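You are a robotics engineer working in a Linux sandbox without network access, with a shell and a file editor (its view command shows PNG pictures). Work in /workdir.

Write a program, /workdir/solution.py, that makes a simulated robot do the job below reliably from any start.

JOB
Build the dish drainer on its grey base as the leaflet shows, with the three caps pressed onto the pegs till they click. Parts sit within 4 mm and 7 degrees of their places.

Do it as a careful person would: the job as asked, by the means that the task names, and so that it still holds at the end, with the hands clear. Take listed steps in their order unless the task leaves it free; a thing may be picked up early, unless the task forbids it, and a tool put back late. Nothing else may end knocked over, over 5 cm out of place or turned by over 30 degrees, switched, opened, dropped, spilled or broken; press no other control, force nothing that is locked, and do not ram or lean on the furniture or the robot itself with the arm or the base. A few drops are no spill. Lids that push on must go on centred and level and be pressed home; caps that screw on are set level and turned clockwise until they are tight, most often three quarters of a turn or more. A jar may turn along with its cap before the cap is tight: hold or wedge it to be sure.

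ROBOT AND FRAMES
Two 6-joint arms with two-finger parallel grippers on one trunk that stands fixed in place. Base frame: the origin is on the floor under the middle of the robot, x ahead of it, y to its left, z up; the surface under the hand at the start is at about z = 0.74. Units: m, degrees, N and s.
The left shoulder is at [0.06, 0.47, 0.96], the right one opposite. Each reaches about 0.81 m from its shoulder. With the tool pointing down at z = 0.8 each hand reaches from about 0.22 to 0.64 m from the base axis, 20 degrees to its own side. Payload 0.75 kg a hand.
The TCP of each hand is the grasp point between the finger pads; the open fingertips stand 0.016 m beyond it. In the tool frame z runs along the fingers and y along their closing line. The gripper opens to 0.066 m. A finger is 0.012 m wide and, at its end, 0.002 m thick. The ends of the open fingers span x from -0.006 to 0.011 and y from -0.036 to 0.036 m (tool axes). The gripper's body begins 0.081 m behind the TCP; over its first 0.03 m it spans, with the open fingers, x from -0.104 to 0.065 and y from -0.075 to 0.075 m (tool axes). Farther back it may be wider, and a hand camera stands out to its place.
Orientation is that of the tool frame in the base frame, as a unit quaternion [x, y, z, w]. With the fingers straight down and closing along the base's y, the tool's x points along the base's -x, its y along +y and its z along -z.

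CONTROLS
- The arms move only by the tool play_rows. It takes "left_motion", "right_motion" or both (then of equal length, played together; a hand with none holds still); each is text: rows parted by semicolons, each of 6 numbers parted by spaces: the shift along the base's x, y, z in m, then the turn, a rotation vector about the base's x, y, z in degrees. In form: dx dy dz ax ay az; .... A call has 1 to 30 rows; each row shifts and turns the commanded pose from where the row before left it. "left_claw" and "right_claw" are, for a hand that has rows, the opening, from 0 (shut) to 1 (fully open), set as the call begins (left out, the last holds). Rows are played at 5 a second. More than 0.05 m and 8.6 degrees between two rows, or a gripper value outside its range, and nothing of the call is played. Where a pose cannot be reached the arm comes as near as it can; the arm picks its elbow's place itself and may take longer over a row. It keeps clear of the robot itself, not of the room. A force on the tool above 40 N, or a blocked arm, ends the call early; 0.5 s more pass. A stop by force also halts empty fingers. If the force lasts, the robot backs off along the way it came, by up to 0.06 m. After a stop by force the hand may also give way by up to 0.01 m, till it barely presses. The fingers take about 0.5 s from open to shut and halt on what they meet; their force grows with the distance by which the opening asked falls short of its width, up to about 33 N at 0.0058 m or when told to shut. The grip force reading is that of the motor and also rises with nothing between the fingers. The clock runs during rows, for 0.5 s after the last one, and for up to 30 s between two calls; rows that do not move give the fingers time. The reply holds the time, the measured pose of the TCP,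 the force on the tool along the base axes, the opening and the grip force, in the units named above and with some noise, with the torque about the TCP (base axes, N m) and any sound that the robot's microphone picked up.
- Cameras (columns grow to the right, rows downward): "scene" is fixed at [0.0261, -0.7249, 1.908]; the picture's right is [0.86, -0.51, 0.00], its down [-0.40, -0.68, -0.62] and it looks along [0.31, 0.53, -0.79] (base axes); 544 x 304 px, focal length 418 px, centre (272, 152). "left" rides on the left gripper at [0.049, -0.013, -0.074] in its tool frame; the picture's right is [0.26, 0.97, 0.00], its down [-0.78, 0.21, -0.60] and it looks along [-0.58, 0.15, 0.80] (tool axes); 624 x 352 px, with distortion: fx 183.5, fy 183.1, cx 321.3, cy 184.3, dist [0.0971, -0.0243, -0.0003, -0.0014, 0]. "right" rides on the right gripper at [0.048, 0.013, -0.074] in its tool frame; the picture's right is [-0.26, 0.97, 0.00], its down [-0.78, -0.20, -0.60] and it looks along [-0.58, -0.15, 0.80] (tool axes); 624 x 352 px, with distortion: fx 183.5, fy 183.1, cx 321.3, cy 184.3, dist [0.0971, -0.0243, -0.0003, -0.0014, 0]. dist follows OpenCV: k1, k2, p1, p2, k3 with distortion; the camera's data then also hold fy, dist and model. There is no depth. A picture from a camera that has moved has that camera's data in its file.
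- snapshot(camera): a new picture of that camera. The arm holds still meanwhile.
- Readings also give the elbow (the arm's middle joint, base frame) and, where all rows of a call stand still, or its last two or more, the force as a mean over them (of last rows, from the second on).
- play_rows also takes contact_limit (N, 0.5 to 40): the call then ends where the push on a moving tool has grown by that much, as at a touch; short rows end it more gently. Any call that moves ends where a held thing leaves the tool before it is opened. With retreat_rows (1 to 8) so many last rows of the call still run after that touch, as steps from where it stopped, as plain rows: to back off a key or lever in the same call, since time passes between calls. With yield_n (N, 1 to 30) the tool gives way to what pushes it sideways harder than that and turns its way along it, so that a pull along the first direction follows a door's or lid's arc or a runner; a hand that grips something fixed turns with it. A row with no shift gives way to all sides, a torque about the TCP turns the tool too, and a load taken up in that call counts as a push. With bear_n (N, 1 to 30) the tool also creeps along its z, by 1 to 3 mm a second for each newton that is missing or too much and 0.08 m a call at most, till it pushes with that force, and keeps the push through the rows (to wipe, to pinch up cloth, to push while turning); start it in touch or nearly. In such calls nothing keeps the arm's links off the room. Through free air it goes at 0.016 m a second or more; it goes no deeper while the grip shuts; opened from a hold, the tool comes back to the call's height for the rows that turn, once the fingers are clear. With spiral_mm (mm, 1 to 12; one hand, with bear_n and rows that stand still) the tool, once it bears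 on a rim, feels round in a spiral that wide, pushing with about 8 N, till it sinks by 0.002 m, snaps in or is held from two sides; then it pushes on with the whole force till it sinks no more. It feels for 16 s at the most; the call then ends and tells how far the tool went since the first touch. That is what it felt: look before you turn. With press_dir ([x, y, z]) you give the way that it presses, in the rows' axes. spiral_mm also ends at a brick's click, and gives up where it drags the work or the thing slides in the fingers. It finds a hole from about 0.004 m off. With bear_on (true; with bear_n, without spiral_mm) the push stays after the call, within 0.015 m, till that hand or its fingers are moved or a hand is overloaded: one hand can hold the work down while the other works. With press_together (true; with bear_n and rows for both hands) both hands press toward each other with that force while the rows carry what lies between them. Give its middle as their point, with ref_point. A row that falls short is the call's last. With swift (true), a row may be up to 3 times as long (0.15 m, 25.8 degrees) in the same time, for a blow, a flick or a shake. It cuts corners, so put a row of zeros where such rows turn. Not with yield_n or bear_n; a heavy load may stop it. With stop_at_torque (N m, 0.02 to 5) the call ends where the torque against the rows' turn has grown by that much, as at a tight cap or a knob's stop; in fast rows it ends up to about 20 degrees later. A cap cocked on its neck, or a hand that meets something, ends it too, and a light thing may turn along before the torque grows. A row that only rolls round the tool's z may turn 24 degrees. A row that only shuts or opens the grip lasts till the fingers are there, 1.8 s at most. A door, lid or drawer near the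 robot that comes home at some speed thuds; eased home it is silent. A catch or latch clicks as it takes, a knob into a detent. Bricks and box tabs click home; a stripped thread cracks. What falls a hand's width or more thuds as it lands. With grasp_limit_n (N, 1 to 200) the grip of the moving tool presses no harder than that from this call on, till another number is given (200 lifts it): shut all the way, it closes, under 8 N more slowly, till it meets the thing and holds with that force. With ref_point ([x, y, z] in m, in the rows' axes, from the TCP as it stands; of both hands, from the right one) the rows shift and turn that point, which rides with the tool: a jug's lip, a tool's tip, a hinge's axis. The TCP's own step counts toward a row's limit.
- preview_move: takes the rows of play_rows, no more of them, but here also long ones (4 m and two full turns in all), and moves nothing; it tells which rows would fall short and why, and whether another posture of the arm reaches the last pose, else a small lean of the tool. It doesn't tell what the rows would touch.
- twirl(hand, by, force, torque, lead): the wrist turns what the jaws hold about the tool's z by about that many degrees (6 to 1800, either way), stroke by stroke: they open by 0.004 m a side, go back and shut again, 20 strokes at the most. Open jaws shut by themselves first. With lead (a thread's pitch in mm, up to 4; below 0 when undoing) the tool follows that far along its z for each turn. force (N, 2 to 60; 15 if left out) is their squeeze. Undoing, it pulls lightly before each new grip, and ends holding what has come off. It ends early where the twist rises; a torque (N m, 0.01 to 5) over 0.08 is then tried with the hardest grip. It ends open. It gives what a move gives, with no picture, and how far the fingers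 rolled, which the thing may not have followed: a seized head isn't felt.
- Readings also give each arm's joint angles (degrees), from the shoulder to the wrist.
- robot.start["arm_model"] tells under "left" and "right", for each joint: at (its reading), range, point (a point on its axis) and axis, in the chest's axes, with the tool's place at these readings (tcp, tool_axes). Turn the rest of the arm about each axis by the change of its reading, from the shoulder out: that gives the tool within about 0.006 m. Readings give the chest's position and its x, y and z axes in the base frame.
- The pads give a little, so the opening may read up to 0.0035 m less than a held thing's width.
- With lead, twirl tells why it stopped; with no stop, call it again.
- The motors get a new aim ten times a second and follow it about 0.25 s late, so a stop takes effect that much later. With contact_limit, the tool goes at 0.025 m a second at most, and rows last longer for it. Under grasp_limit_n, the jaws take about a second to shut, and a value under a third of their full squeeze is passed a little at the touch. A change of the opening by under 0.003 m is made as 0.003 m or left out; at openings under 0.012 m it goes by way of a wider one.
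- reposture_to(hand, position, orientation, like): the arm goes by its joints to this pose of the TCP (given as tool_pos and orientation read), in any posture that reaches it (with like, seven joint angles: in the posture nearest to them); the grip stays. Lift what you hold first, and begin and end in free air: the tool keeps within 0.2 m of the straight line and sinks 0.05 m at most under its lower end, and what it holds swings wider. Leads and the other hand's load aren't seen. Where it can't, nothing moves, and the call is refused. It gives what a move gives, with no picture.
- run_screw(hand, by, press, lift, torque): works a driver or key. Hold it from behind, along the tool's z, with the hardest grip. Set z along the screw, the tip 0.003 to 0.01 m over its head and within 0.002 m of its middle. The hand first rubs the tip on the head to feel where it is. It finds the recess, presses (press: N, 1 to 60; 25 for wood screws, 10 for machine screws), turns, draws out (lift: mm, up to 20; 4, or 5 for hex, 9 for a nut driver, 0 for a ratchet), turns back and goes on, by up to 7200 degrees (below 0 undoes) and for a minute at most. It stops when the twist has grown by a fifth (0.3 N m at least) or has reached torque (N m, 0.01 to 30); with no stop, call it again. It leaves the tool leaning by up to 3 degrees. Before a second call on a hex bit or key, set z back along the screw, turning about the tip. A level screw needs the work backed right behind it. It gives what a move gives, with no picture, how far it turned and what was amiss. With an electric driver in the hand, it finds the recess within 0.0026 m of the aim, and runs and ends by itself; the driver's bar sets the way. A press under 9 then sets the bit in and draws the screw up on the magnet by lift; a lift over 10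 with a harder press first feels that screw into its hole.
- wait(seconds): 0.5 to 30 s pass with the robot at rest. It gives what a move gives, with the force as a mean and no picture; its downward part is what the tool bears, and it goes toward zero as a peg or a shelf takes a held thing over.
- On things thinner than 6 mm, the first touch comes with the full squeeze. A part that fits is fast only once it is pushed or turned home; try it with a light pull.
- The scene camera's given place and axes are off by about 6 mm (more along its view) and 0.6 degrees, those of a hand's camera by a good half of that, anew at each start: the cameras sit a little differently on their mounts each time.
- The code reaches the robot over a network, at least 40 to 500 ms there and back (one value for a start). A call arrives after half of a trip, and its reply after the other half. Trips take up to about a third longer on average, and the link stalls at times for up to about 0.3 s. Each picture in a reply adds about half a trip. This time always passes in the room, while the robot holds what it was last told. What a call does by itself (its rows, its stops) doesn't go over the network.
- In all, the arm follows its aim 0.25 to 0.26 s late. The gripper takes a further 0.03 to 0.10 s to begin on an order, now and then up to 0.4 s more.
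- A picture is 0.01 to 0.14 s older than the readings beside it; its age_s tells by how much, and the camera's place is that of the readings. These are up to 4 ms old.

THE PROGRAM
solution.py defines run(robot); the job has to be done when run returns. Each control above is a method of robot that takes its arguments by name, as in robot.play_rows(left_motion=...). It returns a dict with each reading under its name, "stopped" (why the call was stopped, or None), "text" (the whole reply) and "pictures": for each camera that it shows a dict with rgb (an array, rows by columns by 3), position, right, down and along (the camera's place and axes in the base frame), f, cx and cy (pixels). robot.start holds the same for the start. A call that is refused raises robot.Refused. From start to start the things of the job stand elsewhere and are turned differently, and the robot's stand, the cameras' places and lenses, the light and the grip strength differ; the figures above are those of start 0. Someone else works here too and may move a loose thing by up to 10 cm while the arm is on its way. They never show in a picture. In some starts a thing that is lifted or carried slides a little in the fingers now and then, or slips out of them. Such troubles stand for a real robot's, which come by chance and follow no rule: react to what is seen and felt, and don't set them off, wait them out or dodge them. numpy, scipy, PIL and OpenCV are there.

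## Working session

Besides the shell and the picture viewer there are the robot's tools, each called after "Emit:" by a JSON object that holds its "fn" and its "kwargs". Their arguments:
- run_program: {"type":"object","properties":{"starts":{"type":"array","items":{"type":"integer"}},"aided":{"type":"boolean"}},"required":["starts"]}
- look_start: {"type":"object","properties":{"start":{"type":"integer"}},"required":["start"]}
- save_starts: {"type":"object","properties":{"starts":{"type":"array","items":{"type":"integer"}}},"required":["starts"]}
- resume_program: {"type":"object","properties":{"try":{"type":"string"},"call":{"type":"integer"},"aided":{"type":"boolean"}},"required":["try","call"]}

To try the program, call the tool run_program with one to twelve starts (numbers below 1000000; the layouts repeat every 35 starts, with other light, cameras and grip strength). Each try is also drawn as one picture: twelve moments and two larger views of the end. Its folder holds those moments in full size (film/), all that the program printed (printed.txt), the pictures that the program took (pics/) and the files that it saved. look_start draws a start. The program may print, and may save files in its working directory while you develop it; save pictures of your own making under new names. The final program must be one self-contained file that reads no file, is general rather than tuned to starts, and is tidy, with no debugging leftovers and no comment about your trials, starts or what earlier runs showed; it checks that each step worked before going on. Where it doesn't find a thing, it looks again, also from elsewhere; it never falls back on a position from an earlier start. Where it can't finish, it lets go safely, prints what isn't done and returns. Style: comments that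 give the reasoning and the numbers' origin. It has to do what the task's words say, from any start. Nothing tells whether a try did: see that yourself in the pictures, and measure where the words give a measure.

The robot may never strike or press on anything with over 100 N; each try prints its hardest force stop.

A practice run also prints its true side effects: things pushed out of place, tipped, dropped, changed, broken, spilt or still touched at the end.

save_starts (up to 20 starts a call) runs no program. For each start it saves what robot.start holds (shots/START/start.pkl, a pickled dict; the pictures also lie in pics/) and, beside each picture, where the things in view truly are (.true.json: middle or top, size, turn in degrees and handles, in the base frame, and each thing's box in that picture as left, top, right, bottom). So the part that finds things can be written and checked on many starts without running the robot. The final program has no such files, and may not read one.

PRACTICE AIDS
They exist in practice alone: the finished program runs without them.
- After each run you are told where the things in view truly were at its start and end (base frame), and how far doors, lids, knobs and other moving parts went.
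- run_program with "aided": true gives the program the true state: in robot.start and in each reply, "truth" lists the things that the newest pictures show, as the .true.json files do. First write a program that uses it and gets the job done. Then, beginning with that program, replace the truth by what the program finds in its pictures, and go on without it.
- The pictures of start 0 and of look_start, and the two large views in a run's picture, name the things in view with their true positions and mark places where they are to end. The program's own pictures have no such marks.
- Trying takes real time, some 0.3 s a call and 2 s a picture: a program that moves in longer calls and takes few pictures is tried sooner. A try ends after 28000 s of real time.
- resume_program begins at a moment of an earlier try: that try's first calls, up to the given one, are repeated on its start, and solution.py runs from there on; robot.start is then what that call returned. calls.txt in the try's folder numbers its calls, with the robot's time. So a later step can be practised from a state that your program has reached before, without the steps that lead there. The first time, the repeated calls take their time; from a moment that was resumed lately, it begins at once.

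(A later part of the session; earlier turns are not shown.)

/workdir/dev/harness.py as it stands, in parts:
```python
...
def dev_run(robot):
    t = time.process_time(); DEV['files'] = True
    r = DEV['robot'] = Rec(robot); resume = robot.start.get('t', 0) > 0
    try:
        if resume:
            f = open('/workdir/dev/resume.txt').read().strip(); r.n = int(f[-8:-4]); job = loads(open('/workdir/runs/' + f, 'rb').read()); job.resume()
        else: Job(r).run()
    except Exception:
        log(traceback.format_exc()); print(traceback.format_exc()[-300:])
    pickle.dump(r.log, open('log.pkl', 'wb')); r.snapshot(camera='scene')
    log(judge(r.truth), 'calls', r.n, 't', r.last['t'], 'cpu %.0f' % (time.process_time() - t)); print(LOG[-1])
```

```bash
cd /workdir; sed -i "s/'t', r.last\['t'\]/'t', r.log[-2][3].get('t')/" dev/harness.py; cut -c1-170 runs/030_start3/log.txt | sed -n '16,175p'
```

```text
37 confirm cup [0.481 -0.556  0.74]: 47 0.45 colour 0.94
37 confirm cap [0.373 -0.285  0.74]: 28 0.85 colour 1.00
37 confirm cap [0.534 -0.102  0.74]: 26 0.79 colour 0.87
37 confirm cap [0.269 -0.457  0.74]: 19 0.70 colour 0.89
37 holes [[[-0.02, -0.02], [0.27, 0.27], [0.26, 0.26]], [[0.26, -0.09], [0.05, 0.03], [0.04, 0.03]]]
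37 CK survey t None
37 tray plan 49 [-0. 0. 0.] 3.141592653589793 room 0.020
37 CK bearer t None
37 route bearer 7.9
37 PICK left bearer [0.535 0.436 0.74] reach 0.440 lean 12 q456 -10 36 38
42    see [-0.3 -0.2 -0.7] bearer [0.1 -0. -0. -0. 0. -0.1] 42/0.88 c1.00
47    see [0.1 0.1 0.2] bearer [0. -0. -0. -0. 0. -0.] 44/0.87 c1.00
49    see [0.2 0.2 -0.1] bearer [0. -0. -0. -0. 0. -0.] 43/0.77 c1.00 ODD hoop rail 2/1.00 c860/0.46
50   shut 0.0192 [0.8 -0.5 0.3 0.1 0.1 0.3]
52    see [-0.1 -0.2 -0.1] bearer [-0.3 -0.1 0.1 -0.1 0.1 -0.3] 29/1.00 c1.00
52 PLACE left bearer [0.361 0.003 0.746] reach 0.532 lean 12 q456 12 55 -63
56    see [0.1 -0.5 0.2] bearer [0.2 -0. -0.1 -0.1 0.1 0.] 33/0.86 c1.00 ODD tray 29/0.70 c86908/0.11
58    see [0.1 -0.2 0.3] bearer [-0. -0. -0.1 -0.1 -0.1 0.] 33/0.80 c1.00 ODD tray 27/0.59 c98728/0.22
59   down [0.5 0.8 -0.4] F [3.7 -4.9 5.5]
63    see [0. -0.2 0.1] bearer [0.2 0.4 0.2 -0. 0. 0.] 42/1.00 c1.00 ODD tray 20/0.49 c85024/0.22
63   END [0.3 0.3 0.2 -0.1 -0. 0.1]
63 PICK right bearer [0.362 0.004 0.746] reach 0.535 lean 12 q456 -13 58 74
68    see [0.1 -0.8 -0.1] bearer [-0.2 0.2 0. 0. 0. -0.1] 71/0.99 c1.00 ODD tray 36/0.70 c82744/0.27
72    see [0.1 -0.2 0.1] bearer [0. 0.2 -0. -0. 0. -0.] 76/0.96 c1.00 ODD tray 20/0.71 c101260/0.17
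77    see [0.3 -0.1 0.] bearer [0. 0.1 -0.1 0. 0. -0.] 74/0.94 c1.00 ODD tray 16/0.71 c108412/0.17
78   shut 0.0192 [-0. 0.7 0.4 -0.2 0.1 0.1]
80    see [0. 0. 0.2] bearer [0.1 0.2 -0. -0. 0.2 0.] 64/0.93 c1.00 ODD tray 17/0.64 c92572/0.09
80 PLACE right bearer [0.35 -0.146 0.746] reach 0.400 lean 12 q456 -18 36 74
83    see [0.2 -0.2 -0.] bearer [0. 0. 0.1 -0. -0. -0.] 64/0.93 c1.00
85    see [-0.1 0. -0.1] bearer [0. -0. 0. -0. -0. -0.] 64/0.95 c1.00
88   plunge [-1.6 -1.3 11.8] [1.3 1.8 6.7] F [-4.3 -5.4 3.4] sd [0.7 0.2]
89   plunge [-1.6 -1.3 11.8] [0.1 0.9 1.8] F [1.1 1.4 4.3] sd [0.7 0.2]
90   down [0.5 1. 1.4] F [-5.8 -6.1 4.2]
91   down [0.9 1.1 -0.3] F [0.2 0.3 6.5]
95    see [0. -0.2 0.] bearer [0.1 0.7 -0.1 -0.1 0.2 -0.4] 72/0.99 c1.00
95   END [0.1 0.7 -0.1 -0.1 0.2 -0.4]
95 CK bearer t None
95 route bearer 0.5
95 PICK left bearer [0.438 0.343 0.74] reach 0.399 lean 0 q456 0 41 -13
100    see [-0.1 -0.3 -0.4] bearer [0. -0. -0. -0. -0. -0.] 45/0.98 c1.00
103    see [-0.1 0.2 -0.2] bearer [0. -0. -0. -0. -0. -0.] 47/0.95 c1.00
105    see [-0.1 -0.2 0.] bearer [0. 0. -0. -0. -0. -0.] 46/0.92 c1.00
106   shut 0.0192 [-2. -0.7 -1.2 0.1 -0.2 -0.3]
108    see [-0.1 0. 0.1] bearer [0.1 -0. -0.2 0. -0. 0.1] 39/0.74 c1.00
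108 PLACE left bearer [0.368 0.093 0.746] reach 0.486 lean 0 q456 -0 54 -46
112    see [0.2 0.1 0.4] bearer [0.1 0. -0. 0. 0. -0.] 39/0.68 c1.00 ODD tray 17/0.58 c61124/0.07
114    see [0. -0. 0.] bearer [0. 0. -0. -0. 0.1 -0.] 39/0.77 c1.00 ODD tray 12/0.54 c67448/0.08
117   plunge [0.1 -0.1 12.6] [0.9 0. 6.7] F [0.3 -1.1 4.9] sd [0.7 0.4]
118   plunge [0.1 -0.1 12.6] [1.2 0.8 -0.6] F [2. -1.5 2.7] sd [0.7 0.4]
119   down [1.2 0.7 -0.7] F [4.9 -3. 6.2]
123    see [-0.1 -0.2 0.1] bearer [-0.1 0.4 -0. -0.2 -0. -0.2] 45/0.98 c1.00 ODD tray 18/0.66 c61852/0.17
123   END [0. 0.5 0. -0.3 -0. -0.2]
123 CK hoop rail t None
123 route hoop rail 1.8
123 PICK left hoop rail [0.428 0.184 0.74] reach 0.411 lean 12 q456 13 33 -48
126    see [-0.1 -0.5 -0.1] hoop rail [0. 0. -0. 0. -0. 0.] 45/0.97 c1.00
131    see [0.1 -0.1 -0.1] hoop rail [0. 0. -0. 0. -0. -0.] 45/0.94 c1.00 ODD tray 5/1.00 c26552/0.42
133    see [-0.1 -0.1 -0.2] hoop rail [0. 0. 0. 0. 0. -0.] 44/0.93 c1.00
134   shut 0.0217 [0.4 0.1 0.2 0. 0.1 0.1]
136    see [-0.1 -0.1 0.1] hoop rail [0.2 0.1 0.3 0.1 -0. -0.1] 43/0.82 c1.00
136 PLACE left hoop rail [0.359 -0.026 0.757] reach 0.526 lean 12 q456 -10 52 45
139    see [0.3 -0.1 -0.1] hoop rail [0.1 -0. 0. -0. -0.1 -0.] 42/0.59 c0.86
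141    see [-0. -0. 0.] hoop rail [0. -0. 0. -0. -0. -0.] 41/0.61 c0.85
144   plunge [-0.5 0.1 18.6] [-1.1 2.4 8.3] F [-4. 4. 1.9] sd [0.4 0.4]
145   plunge [-0.5 0.1 18.6] [-0.7 0.3 7.1] F [0. 1.7 4.7] sd [0.4 0.4]
146   down [-0.6 -1.5 4.4] F [-3.3 4.6 8.1]
147   down [-0.4 -1.9 4.3] F [-3.1 2.6 10.1]
148   down [-0.3 -2.1 4.1] F [-0.9 0.8 13.6]
152    see [0.1 -0. -0.] hoop rail [-0.1 -0.2 0.4 -0. 0.2 -0.1] 37/0.77 c0.90
152   END [-0.1 -0.1 0.4 -0. 0.2 -0.2]
152 CK hoop rail t None
152 route hoop rail 1.0
152 PICK left hoop rail [0.424 0.237 0.74] reach 0.411 lean 0 q456 0 42 -33
156    see [-0. -0. -0.1] hoop rail [-0. 0. -0. -0. 0. 0.] 48/0.95 c1.00
158    see [-0.1 -0.2 -0.] hoop rail [-0. -0. 0. -0. -0. 0.] 47/0.95 c1.00
160    see [0. 0.3 0.] hoop rail [-0. 0. 0. -0. 0. 0.] 47/0.91 c1.00
163   shut 0.0217 [-0.3 0.4 -0.6 -0.3 0.2 0.2]
165    see [-0.1 -0.3 0.] hoop rail [-0.1 0.2 0.2 0.1 -0. 0.1] 47/0.88 c1.00
165 PLACE left hoop rail [0.284 -0.019 0.757] reach 0.516 lean 0 q456 -0 60 30
169    see [0.3 -0.2 -0.3] hoop rail [-0.2 -0. 0.1 0. 0.1 -0.1] 45/0.53 c0.82 ODD bearer 6/0.30 c600/0.90
171    see [0.2 0. -0.2] hoop rail [-0. -0. 0. 0. 0. -0.] 45/0.54 c0.83
174   plunge [-0.3 -0.1 18.8] [-0.4 2. 10.2] F [-2.2 3.6 1.6] sd [0.3 0.4]
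175   plunge [-0.3 -0.1 18.8] [0.1 0. 7.1] F [-5. 10. 2.3] sd [0.3 0.4]
176   down [-0.5 -1.5 2.] F [-2.9 7.5 1.9]
177   down [-0.3 -1.2 0.5] F [0.3 -0.8 6.1]
181    see [0.1 -0.2 0.1] hoop rail [0.7 -0.2 0.3 0.1 0.3 -0.2] 37/0.75 c0.90 ODD bearer 18/0.21 c1236/0.82
181   END [0.7 -0.2 0.3 0.1 0.3 -0.2]
181 CK peg rail t None
181 route peg rail 6.3
181 PICK left peg rail [0.392 0.292 0.74] reach 0.320 lean 12 q456 18 22 -50
185    see [0.3 -0.5 -0.3] peg rail [0. -0. 0. -0. 0. 0.] 42/0.96 c0.98
188    see [0.1 0.1 -0.] peg rail [0. 0. -0. 0. 0. 0.] 45/0.90 c0.98 ODD bearer 7/0.29 c2328/0.99
191    see [-0.1 0.1 -0.] peg rail [-0. 0. -0. -0. 0. -0.] 44/0.75 c0.99
194   shut 0.0217 [2.2 0.2 0.4 0.1 0.3 -0.5]
196    see [0.1 0.1 0.1] peg rail [0.6 0.4 0.5 0.1 0.4 0.7] 45/0.80 c0.99
196 PLACE left peg rail [0.435 -0.032 0.757] reach 0.578 lean 13 q456 -10 65 50
200    see [0.2 -0.1 -0.] peg rail [0. 0. 0.2 0.1 0. 0.] 44/0.54 c0.85
202    see [0.2 0.1 -0.] peg rail [-0. 0. 0.1 0.1 0. 0.] 42/0.51 c0.85
205   plunge [0.2 -0.6 19.4] [-1.5 0.9 11.4] F [1.4 -3.7 0.] sd [0.3 0.4]
206   plunge [0.2 -0.6 19.4] [-0.6 0.2 7.6] F [-11. 10.6 2.5] sd [0.3 0.4]
207   down [0.3 -0.3 4.] F [-14.1 15.8 4.2]
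208   down [1.2 -1.7 4.1] F [5.7 -3.3 7.8]
209   down [1.1 -1.2 0.7] F [8.7 -8.6 7.1]
213    see [-0.2 -0.2 -0.2] peg rail [0.6 0. -0. 0.2 0.2 -0.2] 34/0.77 c0.90 ODD bearer 10/0.20 c688/0.62
213   END [0.6 -0. -0.1 0.2 0.2 -0.2]
213 CK hoop t None
213 route hoop 2.9
213 PICK right hoop [0.541 -0.431 0.745] reach 0.444 lean 29 q456 37 49 -27
218    see [-1.1 -0.3 -0.3] hoop [0. 0. 0. 0. 0. 0.] 18/0.90 c0.98 ODD cup 15/0.00 c11692/0.74
223    see [0.3 0. 0.] hoop [0. 0. -0. 0. 0. 0.] 22/0.90 c0.98 ODD cup 13/0.02 c9660/0.67
227    see [-0.1 -0.1 0.2] hoop [-0. 0. 0. 0. 0. 0.] 22/0.84 c0.98 ODD cup 11/0.02 c3604/0.68
231   shut 0.0099 [0.3 -0.9 0.6 -0.1 0.3 0.2]
233    see [-0.2 -0. 0.] hoop [-0.2 -0.2 -0.1 -0.2 0.1 -0.] 8/0.66 c0.99 ODD cup 11/0.00 c4860/0.71
233 PLACE right hoop [0.33 0.072 0.767] reach 0.512 lean 30 q456 -4 36 74
237    see [0.3 -0.2 -0.2] hoop [-0.1 0. 0. -0. 0. 0.] 7/0.56 c0.99
239    see [0.1 -0.2 -0.] hoop [-0.1 0. 0. -0. 0. 0.] 7/0.43 c0.99
242   plunge [-0.1 0.3 21.3] [-0. 2. 17.8] F [0. 2.6 5.1] sd [1.9 1.3 1.9 1.2]
245    see [-0.1 -0.2 -0.2] hoop [-0. 0. 0.2 0.1 0.1 0.1] 7/0.43 c0.97
247    see [0. 0.1 0.1] hoop [-0.3 0. 0.1 0. 0.2 0.1] 6/0.64 c0.97
250   plunge [-0.1 -0.2 21.] [1.2 2.3 18.3] F [-1.3 -1.7 5.] sd [1.8 0.9 1.7 0.7]
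253    see [0.1 -0.2 -0.1] hoop [-0.2 -0.6 0.1 -0.3 0.2 0.] 5/0.73 c0.97
255    see [0. 0.3 -0.] hoop [0.1 -0.1 0. -0. -0. -0.] 5/0.59 c0.97
258   plunge [-1.4 0.2 20.8] [0.3 3.8 18.] F [0.7 3.3 4.5] sd [1.8 0.8 1.7 0.5]
261    see [-0.1 -0.3 0.] hoop [0.2 0.1 0.1 0.1 -0.2 -0.1] 6/0.64 c0.97
263    see [0.1 -0.1 -0.1] hoop [0. 0.1 0.1 0.1 -0.1 -0.] 5/0.76 c0.96
266   plunge [-0.4 -0.5 22.2] [0.3 0.9 17.6] F [-1.9 -0.8 5.9] sd [1.8 1.6 1.8 1.6]
269    see [-0. -0.2 -0.] hoop [0.3 -0.1 0.1 -0. -0.1 -0.1] 5/0.86 c0.97
271    see [0.1 0.1 -0.] hoop [-0. 0.1 0. 0. -0. -0.] 5/0.76 c0.97
274   plunge [0.8 0.1 21.6] [0.9 1.5 17.5] F [0. 3.3 6.] sd [2. 2.2 1.9 2.1]
277    see [-0.1 -0.1 0.1] hoop [0. 0.1 0.1 0.1 -0. 0.] 5/0.86 c0.97
279    see [-0.1 0.1 -0.1] hoop [0.1 -0. 0. 0. -0.1 -0.1] 4/0.88 c0.97
282   plunge [-0.1 0.3 21.7] [1. 2.8 17.8] F [0.5 1. 6.3] sd [2.1 2.5 2.1 2.5]
285    see [0.1 -0.3 -0.1] hoop [0. 0.1 0. 0.1 0. 0.] 6/1.00 c0.99
287    see [0. 0.2 0.1] hoop [0. 0. 0. 0. -0. -0.] 5/0.90 c0.99
290   plunge [1. 0.1 22.] [2. 2. 17.9] F [1.3 3.3 6.] sd [1.7 1.2 1.7 1.]
293    see [0. -0.2 0.1] hoop [-0. 0.2 0. 0.1 0. 0.] 6/0.87 c0.99
295    see [0. 0.1 -0.2] hoop [0. 0. 0. 0. -0. -0.] 6/0.73 c0.97
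298   plunge [-0.7 -0.8 20.8] [0.4 1.9 18.] F [1.2 1.2 4.6] sd [1.8 1.8 1.8 1.7]
301    see [-0.1 -0.3 0.] hoop [0.2 -0.3 0. -0.2 -0.1 -0.2] 7/0.76 c0.98
303    see [-0. 0.3 -0.2] hoop [0.1 0. 0. 0. -0. -0.1] 7/0.82 c0.97
306   plunge [-0.5 0.7 21.6] [-0.2 1.7 18.] F [1. -1.5 5.4] sd [1.8 1.8 1.8 1.7]
309    see [-0.1 -0.4 0.1] hoop [0.1 0.3 -0.1 0.2 0.1 0.1] 7/0.76 c0.99
311    see [0.3 0.2 -0.2] hoop [-0.1 -0.4 0. -0.2 0.1 -0.] 7/0.76 c0.99
314   plunge [-2. 0.5 21.5] [1.3 2.3 17.9] F [0.2 0.8 5.4] sd [1.6 1.3 1.6 1.]
317    see [-0. -0.1 0.1] hoop [0.5 -0. -0. -0. -0.3 -0.2] 7/0.92 c0.99
319    see [-0.2 0.2 0.] hoop [-0.3 -0. 0. -0. 0.2 0.] 7/0.82 c0.99
322   plunge [0.1 0.8 22.] [1.7 1.2 17.6] F [-1.1 0.3 5.4] sd [1.7 1.2 1.6 1.]
325    see [-0. -0.3 0.1] hoop [-0.3 0.2 0. 0.1 0.3 0.2] 7/1.00 c1.00
327    see [0.2 0.3 -0.2] hoop [0.1 -0. -0. -0. -0.1 -0.1] 7/0.66 c1.00
330   plunge [0.7 -0.4 22.] [1.9 1.9 17.5] F [1.9 1.7 6.2] sd [1.6 1.2 1.6 0.9]
332 Traceback (most recent call last):
  File "solution.py", line 2115, in dev_run
    else: Job(r).run()
          ~~~~~~~~~~^^
  File "solution.py", line 2030, in run
    self.build()
    ~~~~~~~~~~^^
  File "solution.py", line 2024, in build
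    self.carry(body, legs)
    ~~~~~~~~~~^^^^^^^^^^^^
```

```bash
cd /workdir && wc -l src/*.py dev/*.py && cat src/a_geom.py src/b_shapes.py
```

```text
    80 src/a_geom.py
   215 src/b_shapes.py
    86 src/c_picture.py
   185 src/d_fit.py
    61 src/e_kin.py
   324 src/f_world.py
   150 src/g_arm.py
   154 src/h_find.py
   149 src/i_plan.py
   143 src/j_scene.py
   189 src/k_moves.py
   301 src/m_job.py
     6 dev/build.py
    12 dev/e1.py
    20 dev/e2.py
    82 dev/harness.py
     3 dev/lay.py
     1 dev/main.py
    26 dev/replay.py
    84 dev/x.py
  2271 total
import functools
import itertools

import cv2
import numpy as np
from scipy import ndimage
from scipy.optimize import linear_sum_assignment
from scipy.spatial import ConvexHull
from scipy.spatial.transform import Rotation

MM = 0.001
DEG = np.pi / 180
UP = np.array([0.0, 0.0, 1.0])
HANDS = ("left", "right")


# ----------------------------------------------------------------------------
# Poses are 4 x 4 matrices; a twist is (shift, rotation vector).
# ----------------------------------------------------------------------------
def pose(R=None, t=(0, 0, 0)):
    T = np.eye(4)
    if R is not None:
        T[:3, :3] = R
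    T[:3, 3] = t
    return T


def shift(x=0.0, y=0.0, z=0.0):
    return pose(None, (x, y, z))


def rot(vector):
    return cv2.Rodrigues(np.asarray(vector, float))[0]


def rotvec(R):
    return Rotation.from_matrix(R[:3, :3]).as_rotvec()


def flat(x, y, yaw, z=0.0):
    """A level pose."""
    return pose(rot([0, 0, yaw]), (x, y, z))


def yaw_of(T):
    return np.arctan2(T[1, 0], T[0, 0])


def inv(T):
    return pose(T[:3, :3].T, -T[:3, :3].T @ T[:3, 3])


def twist(xi):
    return pose(rot(xi[3:]), xi[:3])


def untwist(T):
    return np.r_[T[:3, 3], rotvec(T)]


def apply(T, points):
    return np.asarray(points, float) @ T[:3, :3].T + T[:3, 3]


def unit(v):
    return v / (np.linalg.norm(v, axis=-1, keepdims=True) + 1e-12)


def wrap(angle, period=2 * np.pi):
    return (angle + period / 2) % period - period / 2


def heading(angle):
    return np.stack([np.cos(angle), np.sin(angle), 0.0 * angle], -1)


def pointing(yaw=0.0, tilt=0.0, roll=0.0):
    """A tool that points down with its camera at the back. 'tilt' swings its tips forward about their closing
    line, 'roll' swings them to the left, and 'yaw' then turns it all about the upright. In degrees."""
    return rot(UP * yaw * DEG) @ rot([roll * DEG, 0, 0]) @ rot([0, -tilt * DEG, 0]) @ np.diag([-1.0, 1, -1])


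# ----------------------------------------------------------------------------
# The parts. Each has its origin in the middle of its underside, z up and x
# along its length. The sizes were measured in close pictures of the parts.
# ----------------------------------------------------------------------------
TABLE, PINE, WALNUT, GREY, TEAL, STEEL, HOLE, RIDGE, WIRE = range(9)

DIM = dict(TRAY_L=325, TRAY_W=227.2, TRAY_H=19.8, TRAY_WALL=3, TRAY_FLOOR=6,
           POCKET_X=120, POCKET_W=25.1, POCKET_Y=102.7, POCKET_Y0=83, POCKET_H=14,
           BEARER_L=200, BEARER_W=20, BEARER_H=26, BN_X=76, BN_W=23.4, BN_D=8,
           RAIL_L=300, RAIL_W=22, RAIL_H=28, RN_X=120, RN_W=20.8, RN_D=7,
           HOOP_PITCH=48, HOOP_HOLE=3.1, PEG_X0=-96, PEG_PITCH=60, PEG_HOLE=7.3, PIN_X=108, PIN_R=3.7, PIN_H=15,
           HOLDER_L=219.3, HOLDER_W=164.5, HOLDER_H=23.7, HOLDER_HOOP_Y=28, HOLDER_PEG_Y=-65, HOLDER_PITCH=44, HOLDER_PEG_PITCH=66,
           HOOP_SPAN=76, HOOP_H=91.5, WIRE_R=3.0, BEND_R=18, SLEEVE_R=6.4, SLEEVE_L=31,
           PEG_R=7, PEG_H=109.5, TIP_R=4.5, TIP_H=12, CAP_R=8.9, CAP_H=17.6, CAP_TOP=6.3, CAP_SIDE=14.5, CUP_R=27, CUP_H=88)


class Shape:
    """Solids that hide what lies behind them, and the edges that show in a picture."""

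    def __init__(self):
        self.boxes, self.rods, self.balls, self.edges = [], [], [], []

    def line(self, a, b, kind=-1, spacing=2.5 * MM):
        a, b = np.array(a, float), np.array(b, float)
        n = max(2, int(np.linalg.norm(b - a) / spacing))
        s = (np.arange(n)[:, None] + 0.5) / n
        self.edges.append((a + s * (b - a), np.tile(unit(b - a), (n, 1)), kind, np.linalg.norm(b - a) / n))

    @staticmethod
    def circle(centre, radius, axis):
        """Points and tangents, counter-clockwise about the axis."""
        n = max(16, int(2 * np.pi * radius / (2.5 * MM)))
        u = unit(np.cross(axis, [0.1, 1.0, 0.05]))
        v = np.cross(axis, u)
        a = np.arange(n)[:, None] * 2 * np.pi / n
        return centre + radius * (np.cos(a) * u + np.sin(a) * v), np.cos(a) * v - np.sin(a) * u

    def ring(self, centre, radius, kind=-1, axis=UP):
        P, D = self.circle(centre, radius, axis)
        self.edges.append((P, D, kind, 2 * np.pi * radius / len(P)))

    def rod(self, a, b, radius, material, ends=(True, True)):
        a, b = np.array(a, float), np.array(b, float)
        self.rods.append((a, b, radius, material))
        for end, wanted in zip((a, b), ends):
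            if wanted:
                self.ring(end, radius, axis=unit(b - a))

    def bar(self, length, width, height, material, notches=(), notch_width=0.0, notch_z=(0.0, 0.0)):
        """A bar with notches cut across its top or its underside."""
        on_top = notch_z[0] > 0
        xs = [-length / 2] + [x + s * notch_width / 2 for x in notches for s in (-1, 1)] + [length / 2]
        cut, rim, back = (notch_z[0], height, 0.0) if on_top else (notch_z[1], 0.0, height)
        profile = [(-length / 2, back)]
        for i, (x0, x1) in enumerate(zip(xs, xs[1:])):
            z = cut if i % 2 else rim
            profile += [(x0, z), (x1, z)]
            if i % 2 == 0:
                self.boxes.append(((x0, -width / 2, 0.0), (x1, width / 2, height), material))
        if notches:
            self.boxes.append(((xs[0], -width / 2, min(cut, back)), (xs[-1], width / 2, max(cut, back)), material))
        profile.append((length / 2, back))
        for (x0, z0), (x1, z1) in zip(profile, profile[1:] + profile[:1]):
            self.line((x0, -width / 2, z0), (x0, width / 2, z0))
            for y in (-width / 2, width / 2):
                self.line((x0, y, z0), (x1, y, z1))

    def done(self):
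        self.P, self.D = (np.vstack([e[i] for e in self.edges]) for i in (0, 1))
        self.kind, self.step = (np.concatenate([np.full(len(e[0]), e[i]) for e in self.edges]) for i in (2, 3))
        self.group = np.concatenate([np.full(len(e[0]), i) for i, e in enumerate(self.edges)])
        corners = [np.array(c) for b in self.boxes for c in b[:2]]
        corners += [end + s * r[2] for r in self.rods for end in r[:2] for s in (-1, 1)]
        self.low, self.high = np.min(corners, 0), np.max(corners, 0)
        self.material = (self.boxes + self.rods)[0][-1]
        self.holes = np.array([e[0].mean(0) for e in self.edges if e[2] == HOLE]).reshape(-1, 3)
        # What the hand has to stay clear of, as balls: points on the boxes' edges, and the rods.
        balls = [np.c_[e[0][::2], np.zeros(len(e[0][::2]))] for e in self.edges if e[2] != HOLE and self.boxes]
        for a, b, radius, _ in self.rods:
            if radius < 0.02:
                balls.append(np.linspace(np.r_[a, radius], np.r_[b, radius], 2 + int(np.linalg.norm(b - a) / 0.006)))
            else:
                balls += [np.c_[P, np.zeros(len(P))] for c in np.linspace(a, b, 9) for P in [self.circle(c, radius, UP)[0][::3]]]
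        self.bulk = np.vstack(balls)
        return self

    def contour(self, eye):
        """Edge points with tangent, kind, spacing and the number of their edge. Rods add their two outlines,
        but wires their middle line: a wire mirrors its surroundings, and only both edges together tell it."""
        out = [(self.P, self.D, self.kind, self.step, self.group)]
        for i, (a, b, radius, material) in enumerate(self.rods):
            axis, length = unit(b - a), np.linalg.norm(b - a)
            away = (eye - a) - ((eye - a) @ axis) * axis
            c = radius / max(np.linalg.norm(away), 1e-9)
            if c < 0.95:
                n = max(2, int(length / (2.5 * MM)))
                middle = a + (np.arange(n)[:, None] + 0.5) / n * (b - a)
                across = np.sqrt(1 - c * c) * np.cross(axis, unit(away))
                sides = [unit(away)] if material == STEEL else [c * unit(away) + across, c * unit(away) - across]
                for k, side in enumerate(sides):
                    out.append((middle + radius * side, np.tile(axis, (n, 1)), np.full(n, WIRE if material == STEEL else -1),
                                np.full(n, length / n), np.full(n, len(self.edges) + 2 * i + k)))
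        for i, (centre, radius) in enumerate(self.balls):
            P, D = self.circle(centre, radius, unit(eye - centre))
            P, D = P[P[:, 2] < centre[2]], D[P[:, 2] < centre[2]]
            out.append((P, D, np.full(len(P), -1), np.full(len(P), 0.4 * radius), np.full(len(P), 900 + i)))
        return [np.concatenate(column) for column in zip(*out)]

    def cast(self, eye, rays, shrink=0.0):
        """Where each ray first meets the shape, in ray lengths, and the material there."""
        depth, material = np.full(len(rays), np.inf), np.zeros(len(rays), int)
        rays = np.where(np.abs(rays) < 1e-9, 1e-9, rays)
        near = np.flatnonzero(np.isfinite(_box_hit(eye, rays, self.low, self.high, inside=True)))
        if len(near):
            r = rays[near]
            hits = [_box_hit(eye, r, np.add(lo, shrink), np.subtract(hi, shrink)) for lo, hi, _ in self.boxes]
            hits += [_rod_hit(eye, r, a, b, radius, shrink) for a, b, radius, _ in self.rods]
            depth[near] = np.min(hits, 0)
            material[near] = np.array([solid[-1] for solid in self.boxes + self.rods])[np.argmin(hits, 0)]
        return depth, material * np.isfinite(depth)


def _box_hit(eye, rays, low, high, inside=False):
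    a, b = (low - eye) / rays, (high - eye) / rays
    enter, leave = np.minimum(a, b).max(1), np.maximum(a, b).min(1)
    return np.where((enter <= leave) & ((leave if inside else enter) > 0), enter, np.inf)


def _rod_hit(eye, rays, a, b, radius, shrink):
    axis, length = unit(b - a), np.linalg.norm(b - a)
    along, e = rays @ axis + 1e-12, (eye - a) @ axis
    r, o = rays - along[:, None] * axis, eye - a - e * axis
    A, B = (r * r).sum(1) + 1e-9, r @ o
    disc = B * B - A * (o @ o - (radius - shrink) ** 2)
    root = np.sqrt(np.maximum(disc, 0))
    c0, c1 = (shrink - e) / along, (length - shrink - e) / along
    enter = np.maximum((-B - root) / A, np.minimum(c0, c1))
    leave = np.minimum((-B + root) / A, np.maximum(c0, c1))
    return np.where((disc > 0) & (enter <= leave) & (enter > 0), enter, np.inf)


def make_shapes(D):
    d = type("D", (), {k: v * MM for k, v in D.items()})
    S = {name: Shape() for name in ("tray", "bearer", "rail", "hoop rail", "peg rail", "holder", "hoop", "peg", "cap", "cup")}
    s = S["tray"]
    x, y = d.TRAY_L / 2, d.TRAY_W / 2
    s.boxes.append(((-x, -y, 0), (x, y, d.TRAY_FLOOR), GREY))
    for k in (-1, 1):
        xs, ys = sorted((k * x, k * (x - d.TRAY_WALL))), sorted((k * y, k * (y - d.TRAY_WALL)))
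        s.boxes += [((xs[0], -y, 0), (xs[1], y, d.TRAY_H), GREY), ((-x, ys[0], 0), (x, ys[1], d.TRAY_H), GREY)]
        for z in (0.002, d.TRAY_H):     # its foot and its corners are rounded
            s.line((k * x, -y + 0.015, z), (k * x, y - 0.015, z))
            s.line((-x + 0.015, k * y, z), (x - 0.015, k * y, z))
        for m in (-1, 1):
            x0, x1 = k * d.POCKET_X - d.POCKET_W / 2, k * d.POCKET_X + d.POCKET_W / 2
            s.line((x0, m * d.POCKET_Y, d.POCKET_H), (x1, m * d.POCKET_Y, d.POCKET_H), RIDGE)
            for xx in (x0, x1):
                s.line((xx, m * d.POCKET_Y0, d.POCKET_H), (xx, m * d.POCKET_Y, d.POCKET_H), RIDGE)
    S["bearer"].bar(d.BEARER_L, d.BEARER_W, d.BEARER_H, PINE, (-d.BN_X, 0, d.BN_X), d.BN_W, (d.BEARER_H - d.BN_D, d.BEARER_H))
    for name in ("rail", "hoop rail", "peg rail"):
        S[name].bar(d.RAIL_L, d.RAIL_W, d.RAIL_H, PINE, (-d.RN_X, d.RN_X), d.RN_W, (0, d.RN_D))
    for i in range(-2, 3):
        S["hoop rail"].ring((i * d.HOOP_PITCH, 0, d.RAIL_H), d.HOOP_HOLE, HOLE)
    for i in range(3):
        S["peg rail"].ring((d.PEG_X0 + i * d.PEG_PITCH, 0, d.RAIL_H), d.PEG_HOLE, HOLE)
    S["peg rail"].rod((d.PIN_X, 0, d.RAIL_H), (d.PIN_X, 0, d.RAIL_H + d.PIN_H), d.PIN_R, STEEL, (False, True))
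    S["holder"].bar(d.HOLDER_L, d.HOLDER_W, d.HOLDER_H, WALNUT)
    s = S["hoop"]
    s.rod((-d.SLEEVE_L / 2, 0, d.HOOP_H), (d.SLEEVE_L / 2, 0, d.HOOP_H), d.SLEEVE_R, TEAL)
    for k in (-1, 1):
        x = k * d.HOOP_SPAN / 2
        bend = [(x - k * d.BEND_R * (1 - np.cos(a)), 0, d.HOOP_H - d.BEND_R * (1 - np.sin(a))) for a in np.linspace(0, np.pi / 2, 4)]
        s.rod((x, 0, d.WIRE_R), bend[0], d.WIRE_R, STEEL, (False, False))
        s.balls.append((np.array([x, 0, d.WIRE_R]), d.WIRE_R))
        for a, b in zip(bend, bend[1:] + [(k * d.SLEEVE_L / 2, 0, d.HOOP_H)]):
            s.rod(a, b, d.WIRE_R, STEEL, (False, False))
    S["peg"].rod((0, 0, 0), (0, 0, d.PEG_H - d.TIP_H), d.PEG_R, PINE)
    S["peg"].rod((0, 0, d.PEG_H - d.TIP_H), (0, 0, d.PEG_H), d.TIP_R, PINE, (False, True))
    S["cap"].rod((0, 0, 0), (0, 0, d.CAP_SIDE), d.CAP_R, TEAL)
    S["cap"].rod((0, 0, d.CAP_SIDE), (0, 0, d.CAP_H), d.CAP_TOP, TEAL, (False, True))
    S["cup"].rod((0, 0, 0), (0, 0, d.CUP_H), d.CUP_R, TEAL)
    return {name: shape.done() for name, shape in S.items()}


SHAPES = make_shapes(DIM)
WIRE_R = DIM['WIRE_R'] * MM


class Hull:
    """A convex solid whose corners are given in mm."""

    def __init__(self, corners):
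        self.corners = np.array(list(corners), float) * MM
        self.planes = np.unique(ConvexHull(self.corners).equations.round(6), axis=0)


# The finger on the tool's +y side at an opening of zero: the blade, and the bulge and root behind it.
# Triangulated from how its edges move in the hand's picture as the gripper opens.
FINGER = [[(8.3, 0, 16.4), (-1.5, 0, 16.4), (8.3, 2, 16.4), (-1.5, 2, 16.4), (19, 5, -37), (19, 25, -37),
           (-27.5, 7, -58), (-27.5, 29, -58), (17, 7, -58), (17, 29, -58)],
          [(x, y, z) for y in (6, 27) for x, z in ((19, -37), (24, -42), (26, -48), (25, -54), (21, -59), (16, -85),
                                                   (-27.5, -85), (-27.5, -58))]]
# The three straight edges near its tip that show against the background, with the finger on their left.
FINGER_EDGES = np.array([[(8.26, 0.09, 16.39), (-1.45, -0.04, 16.22)], [(15.64, 17.55, -20), (8.26, 2.04, 16.39)],
                         [(-1.45, -0.04, 16.22), (-16.09, 3.99, -25)]]) * MM
# The gripper's body as the task gives it, drawn on to the wrist, and the camera.
PALM = [Hull(list(itertools.product((-104, 65), (-75, 75), (-81, -135))) + list(itertools.product((-35, 35), (-35, 35), (-230,)))),
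        Hull(list(itertools.product((36, 66), (-28, 28), (-64, -95))))]


@functools.lru_cache(None)
def fingers(gap_mm):
    return [Hull((x, side * (y + gap_mm / 2), z) for x, y, z in corners) for side in (1, -1) for corners in FINGER]
```

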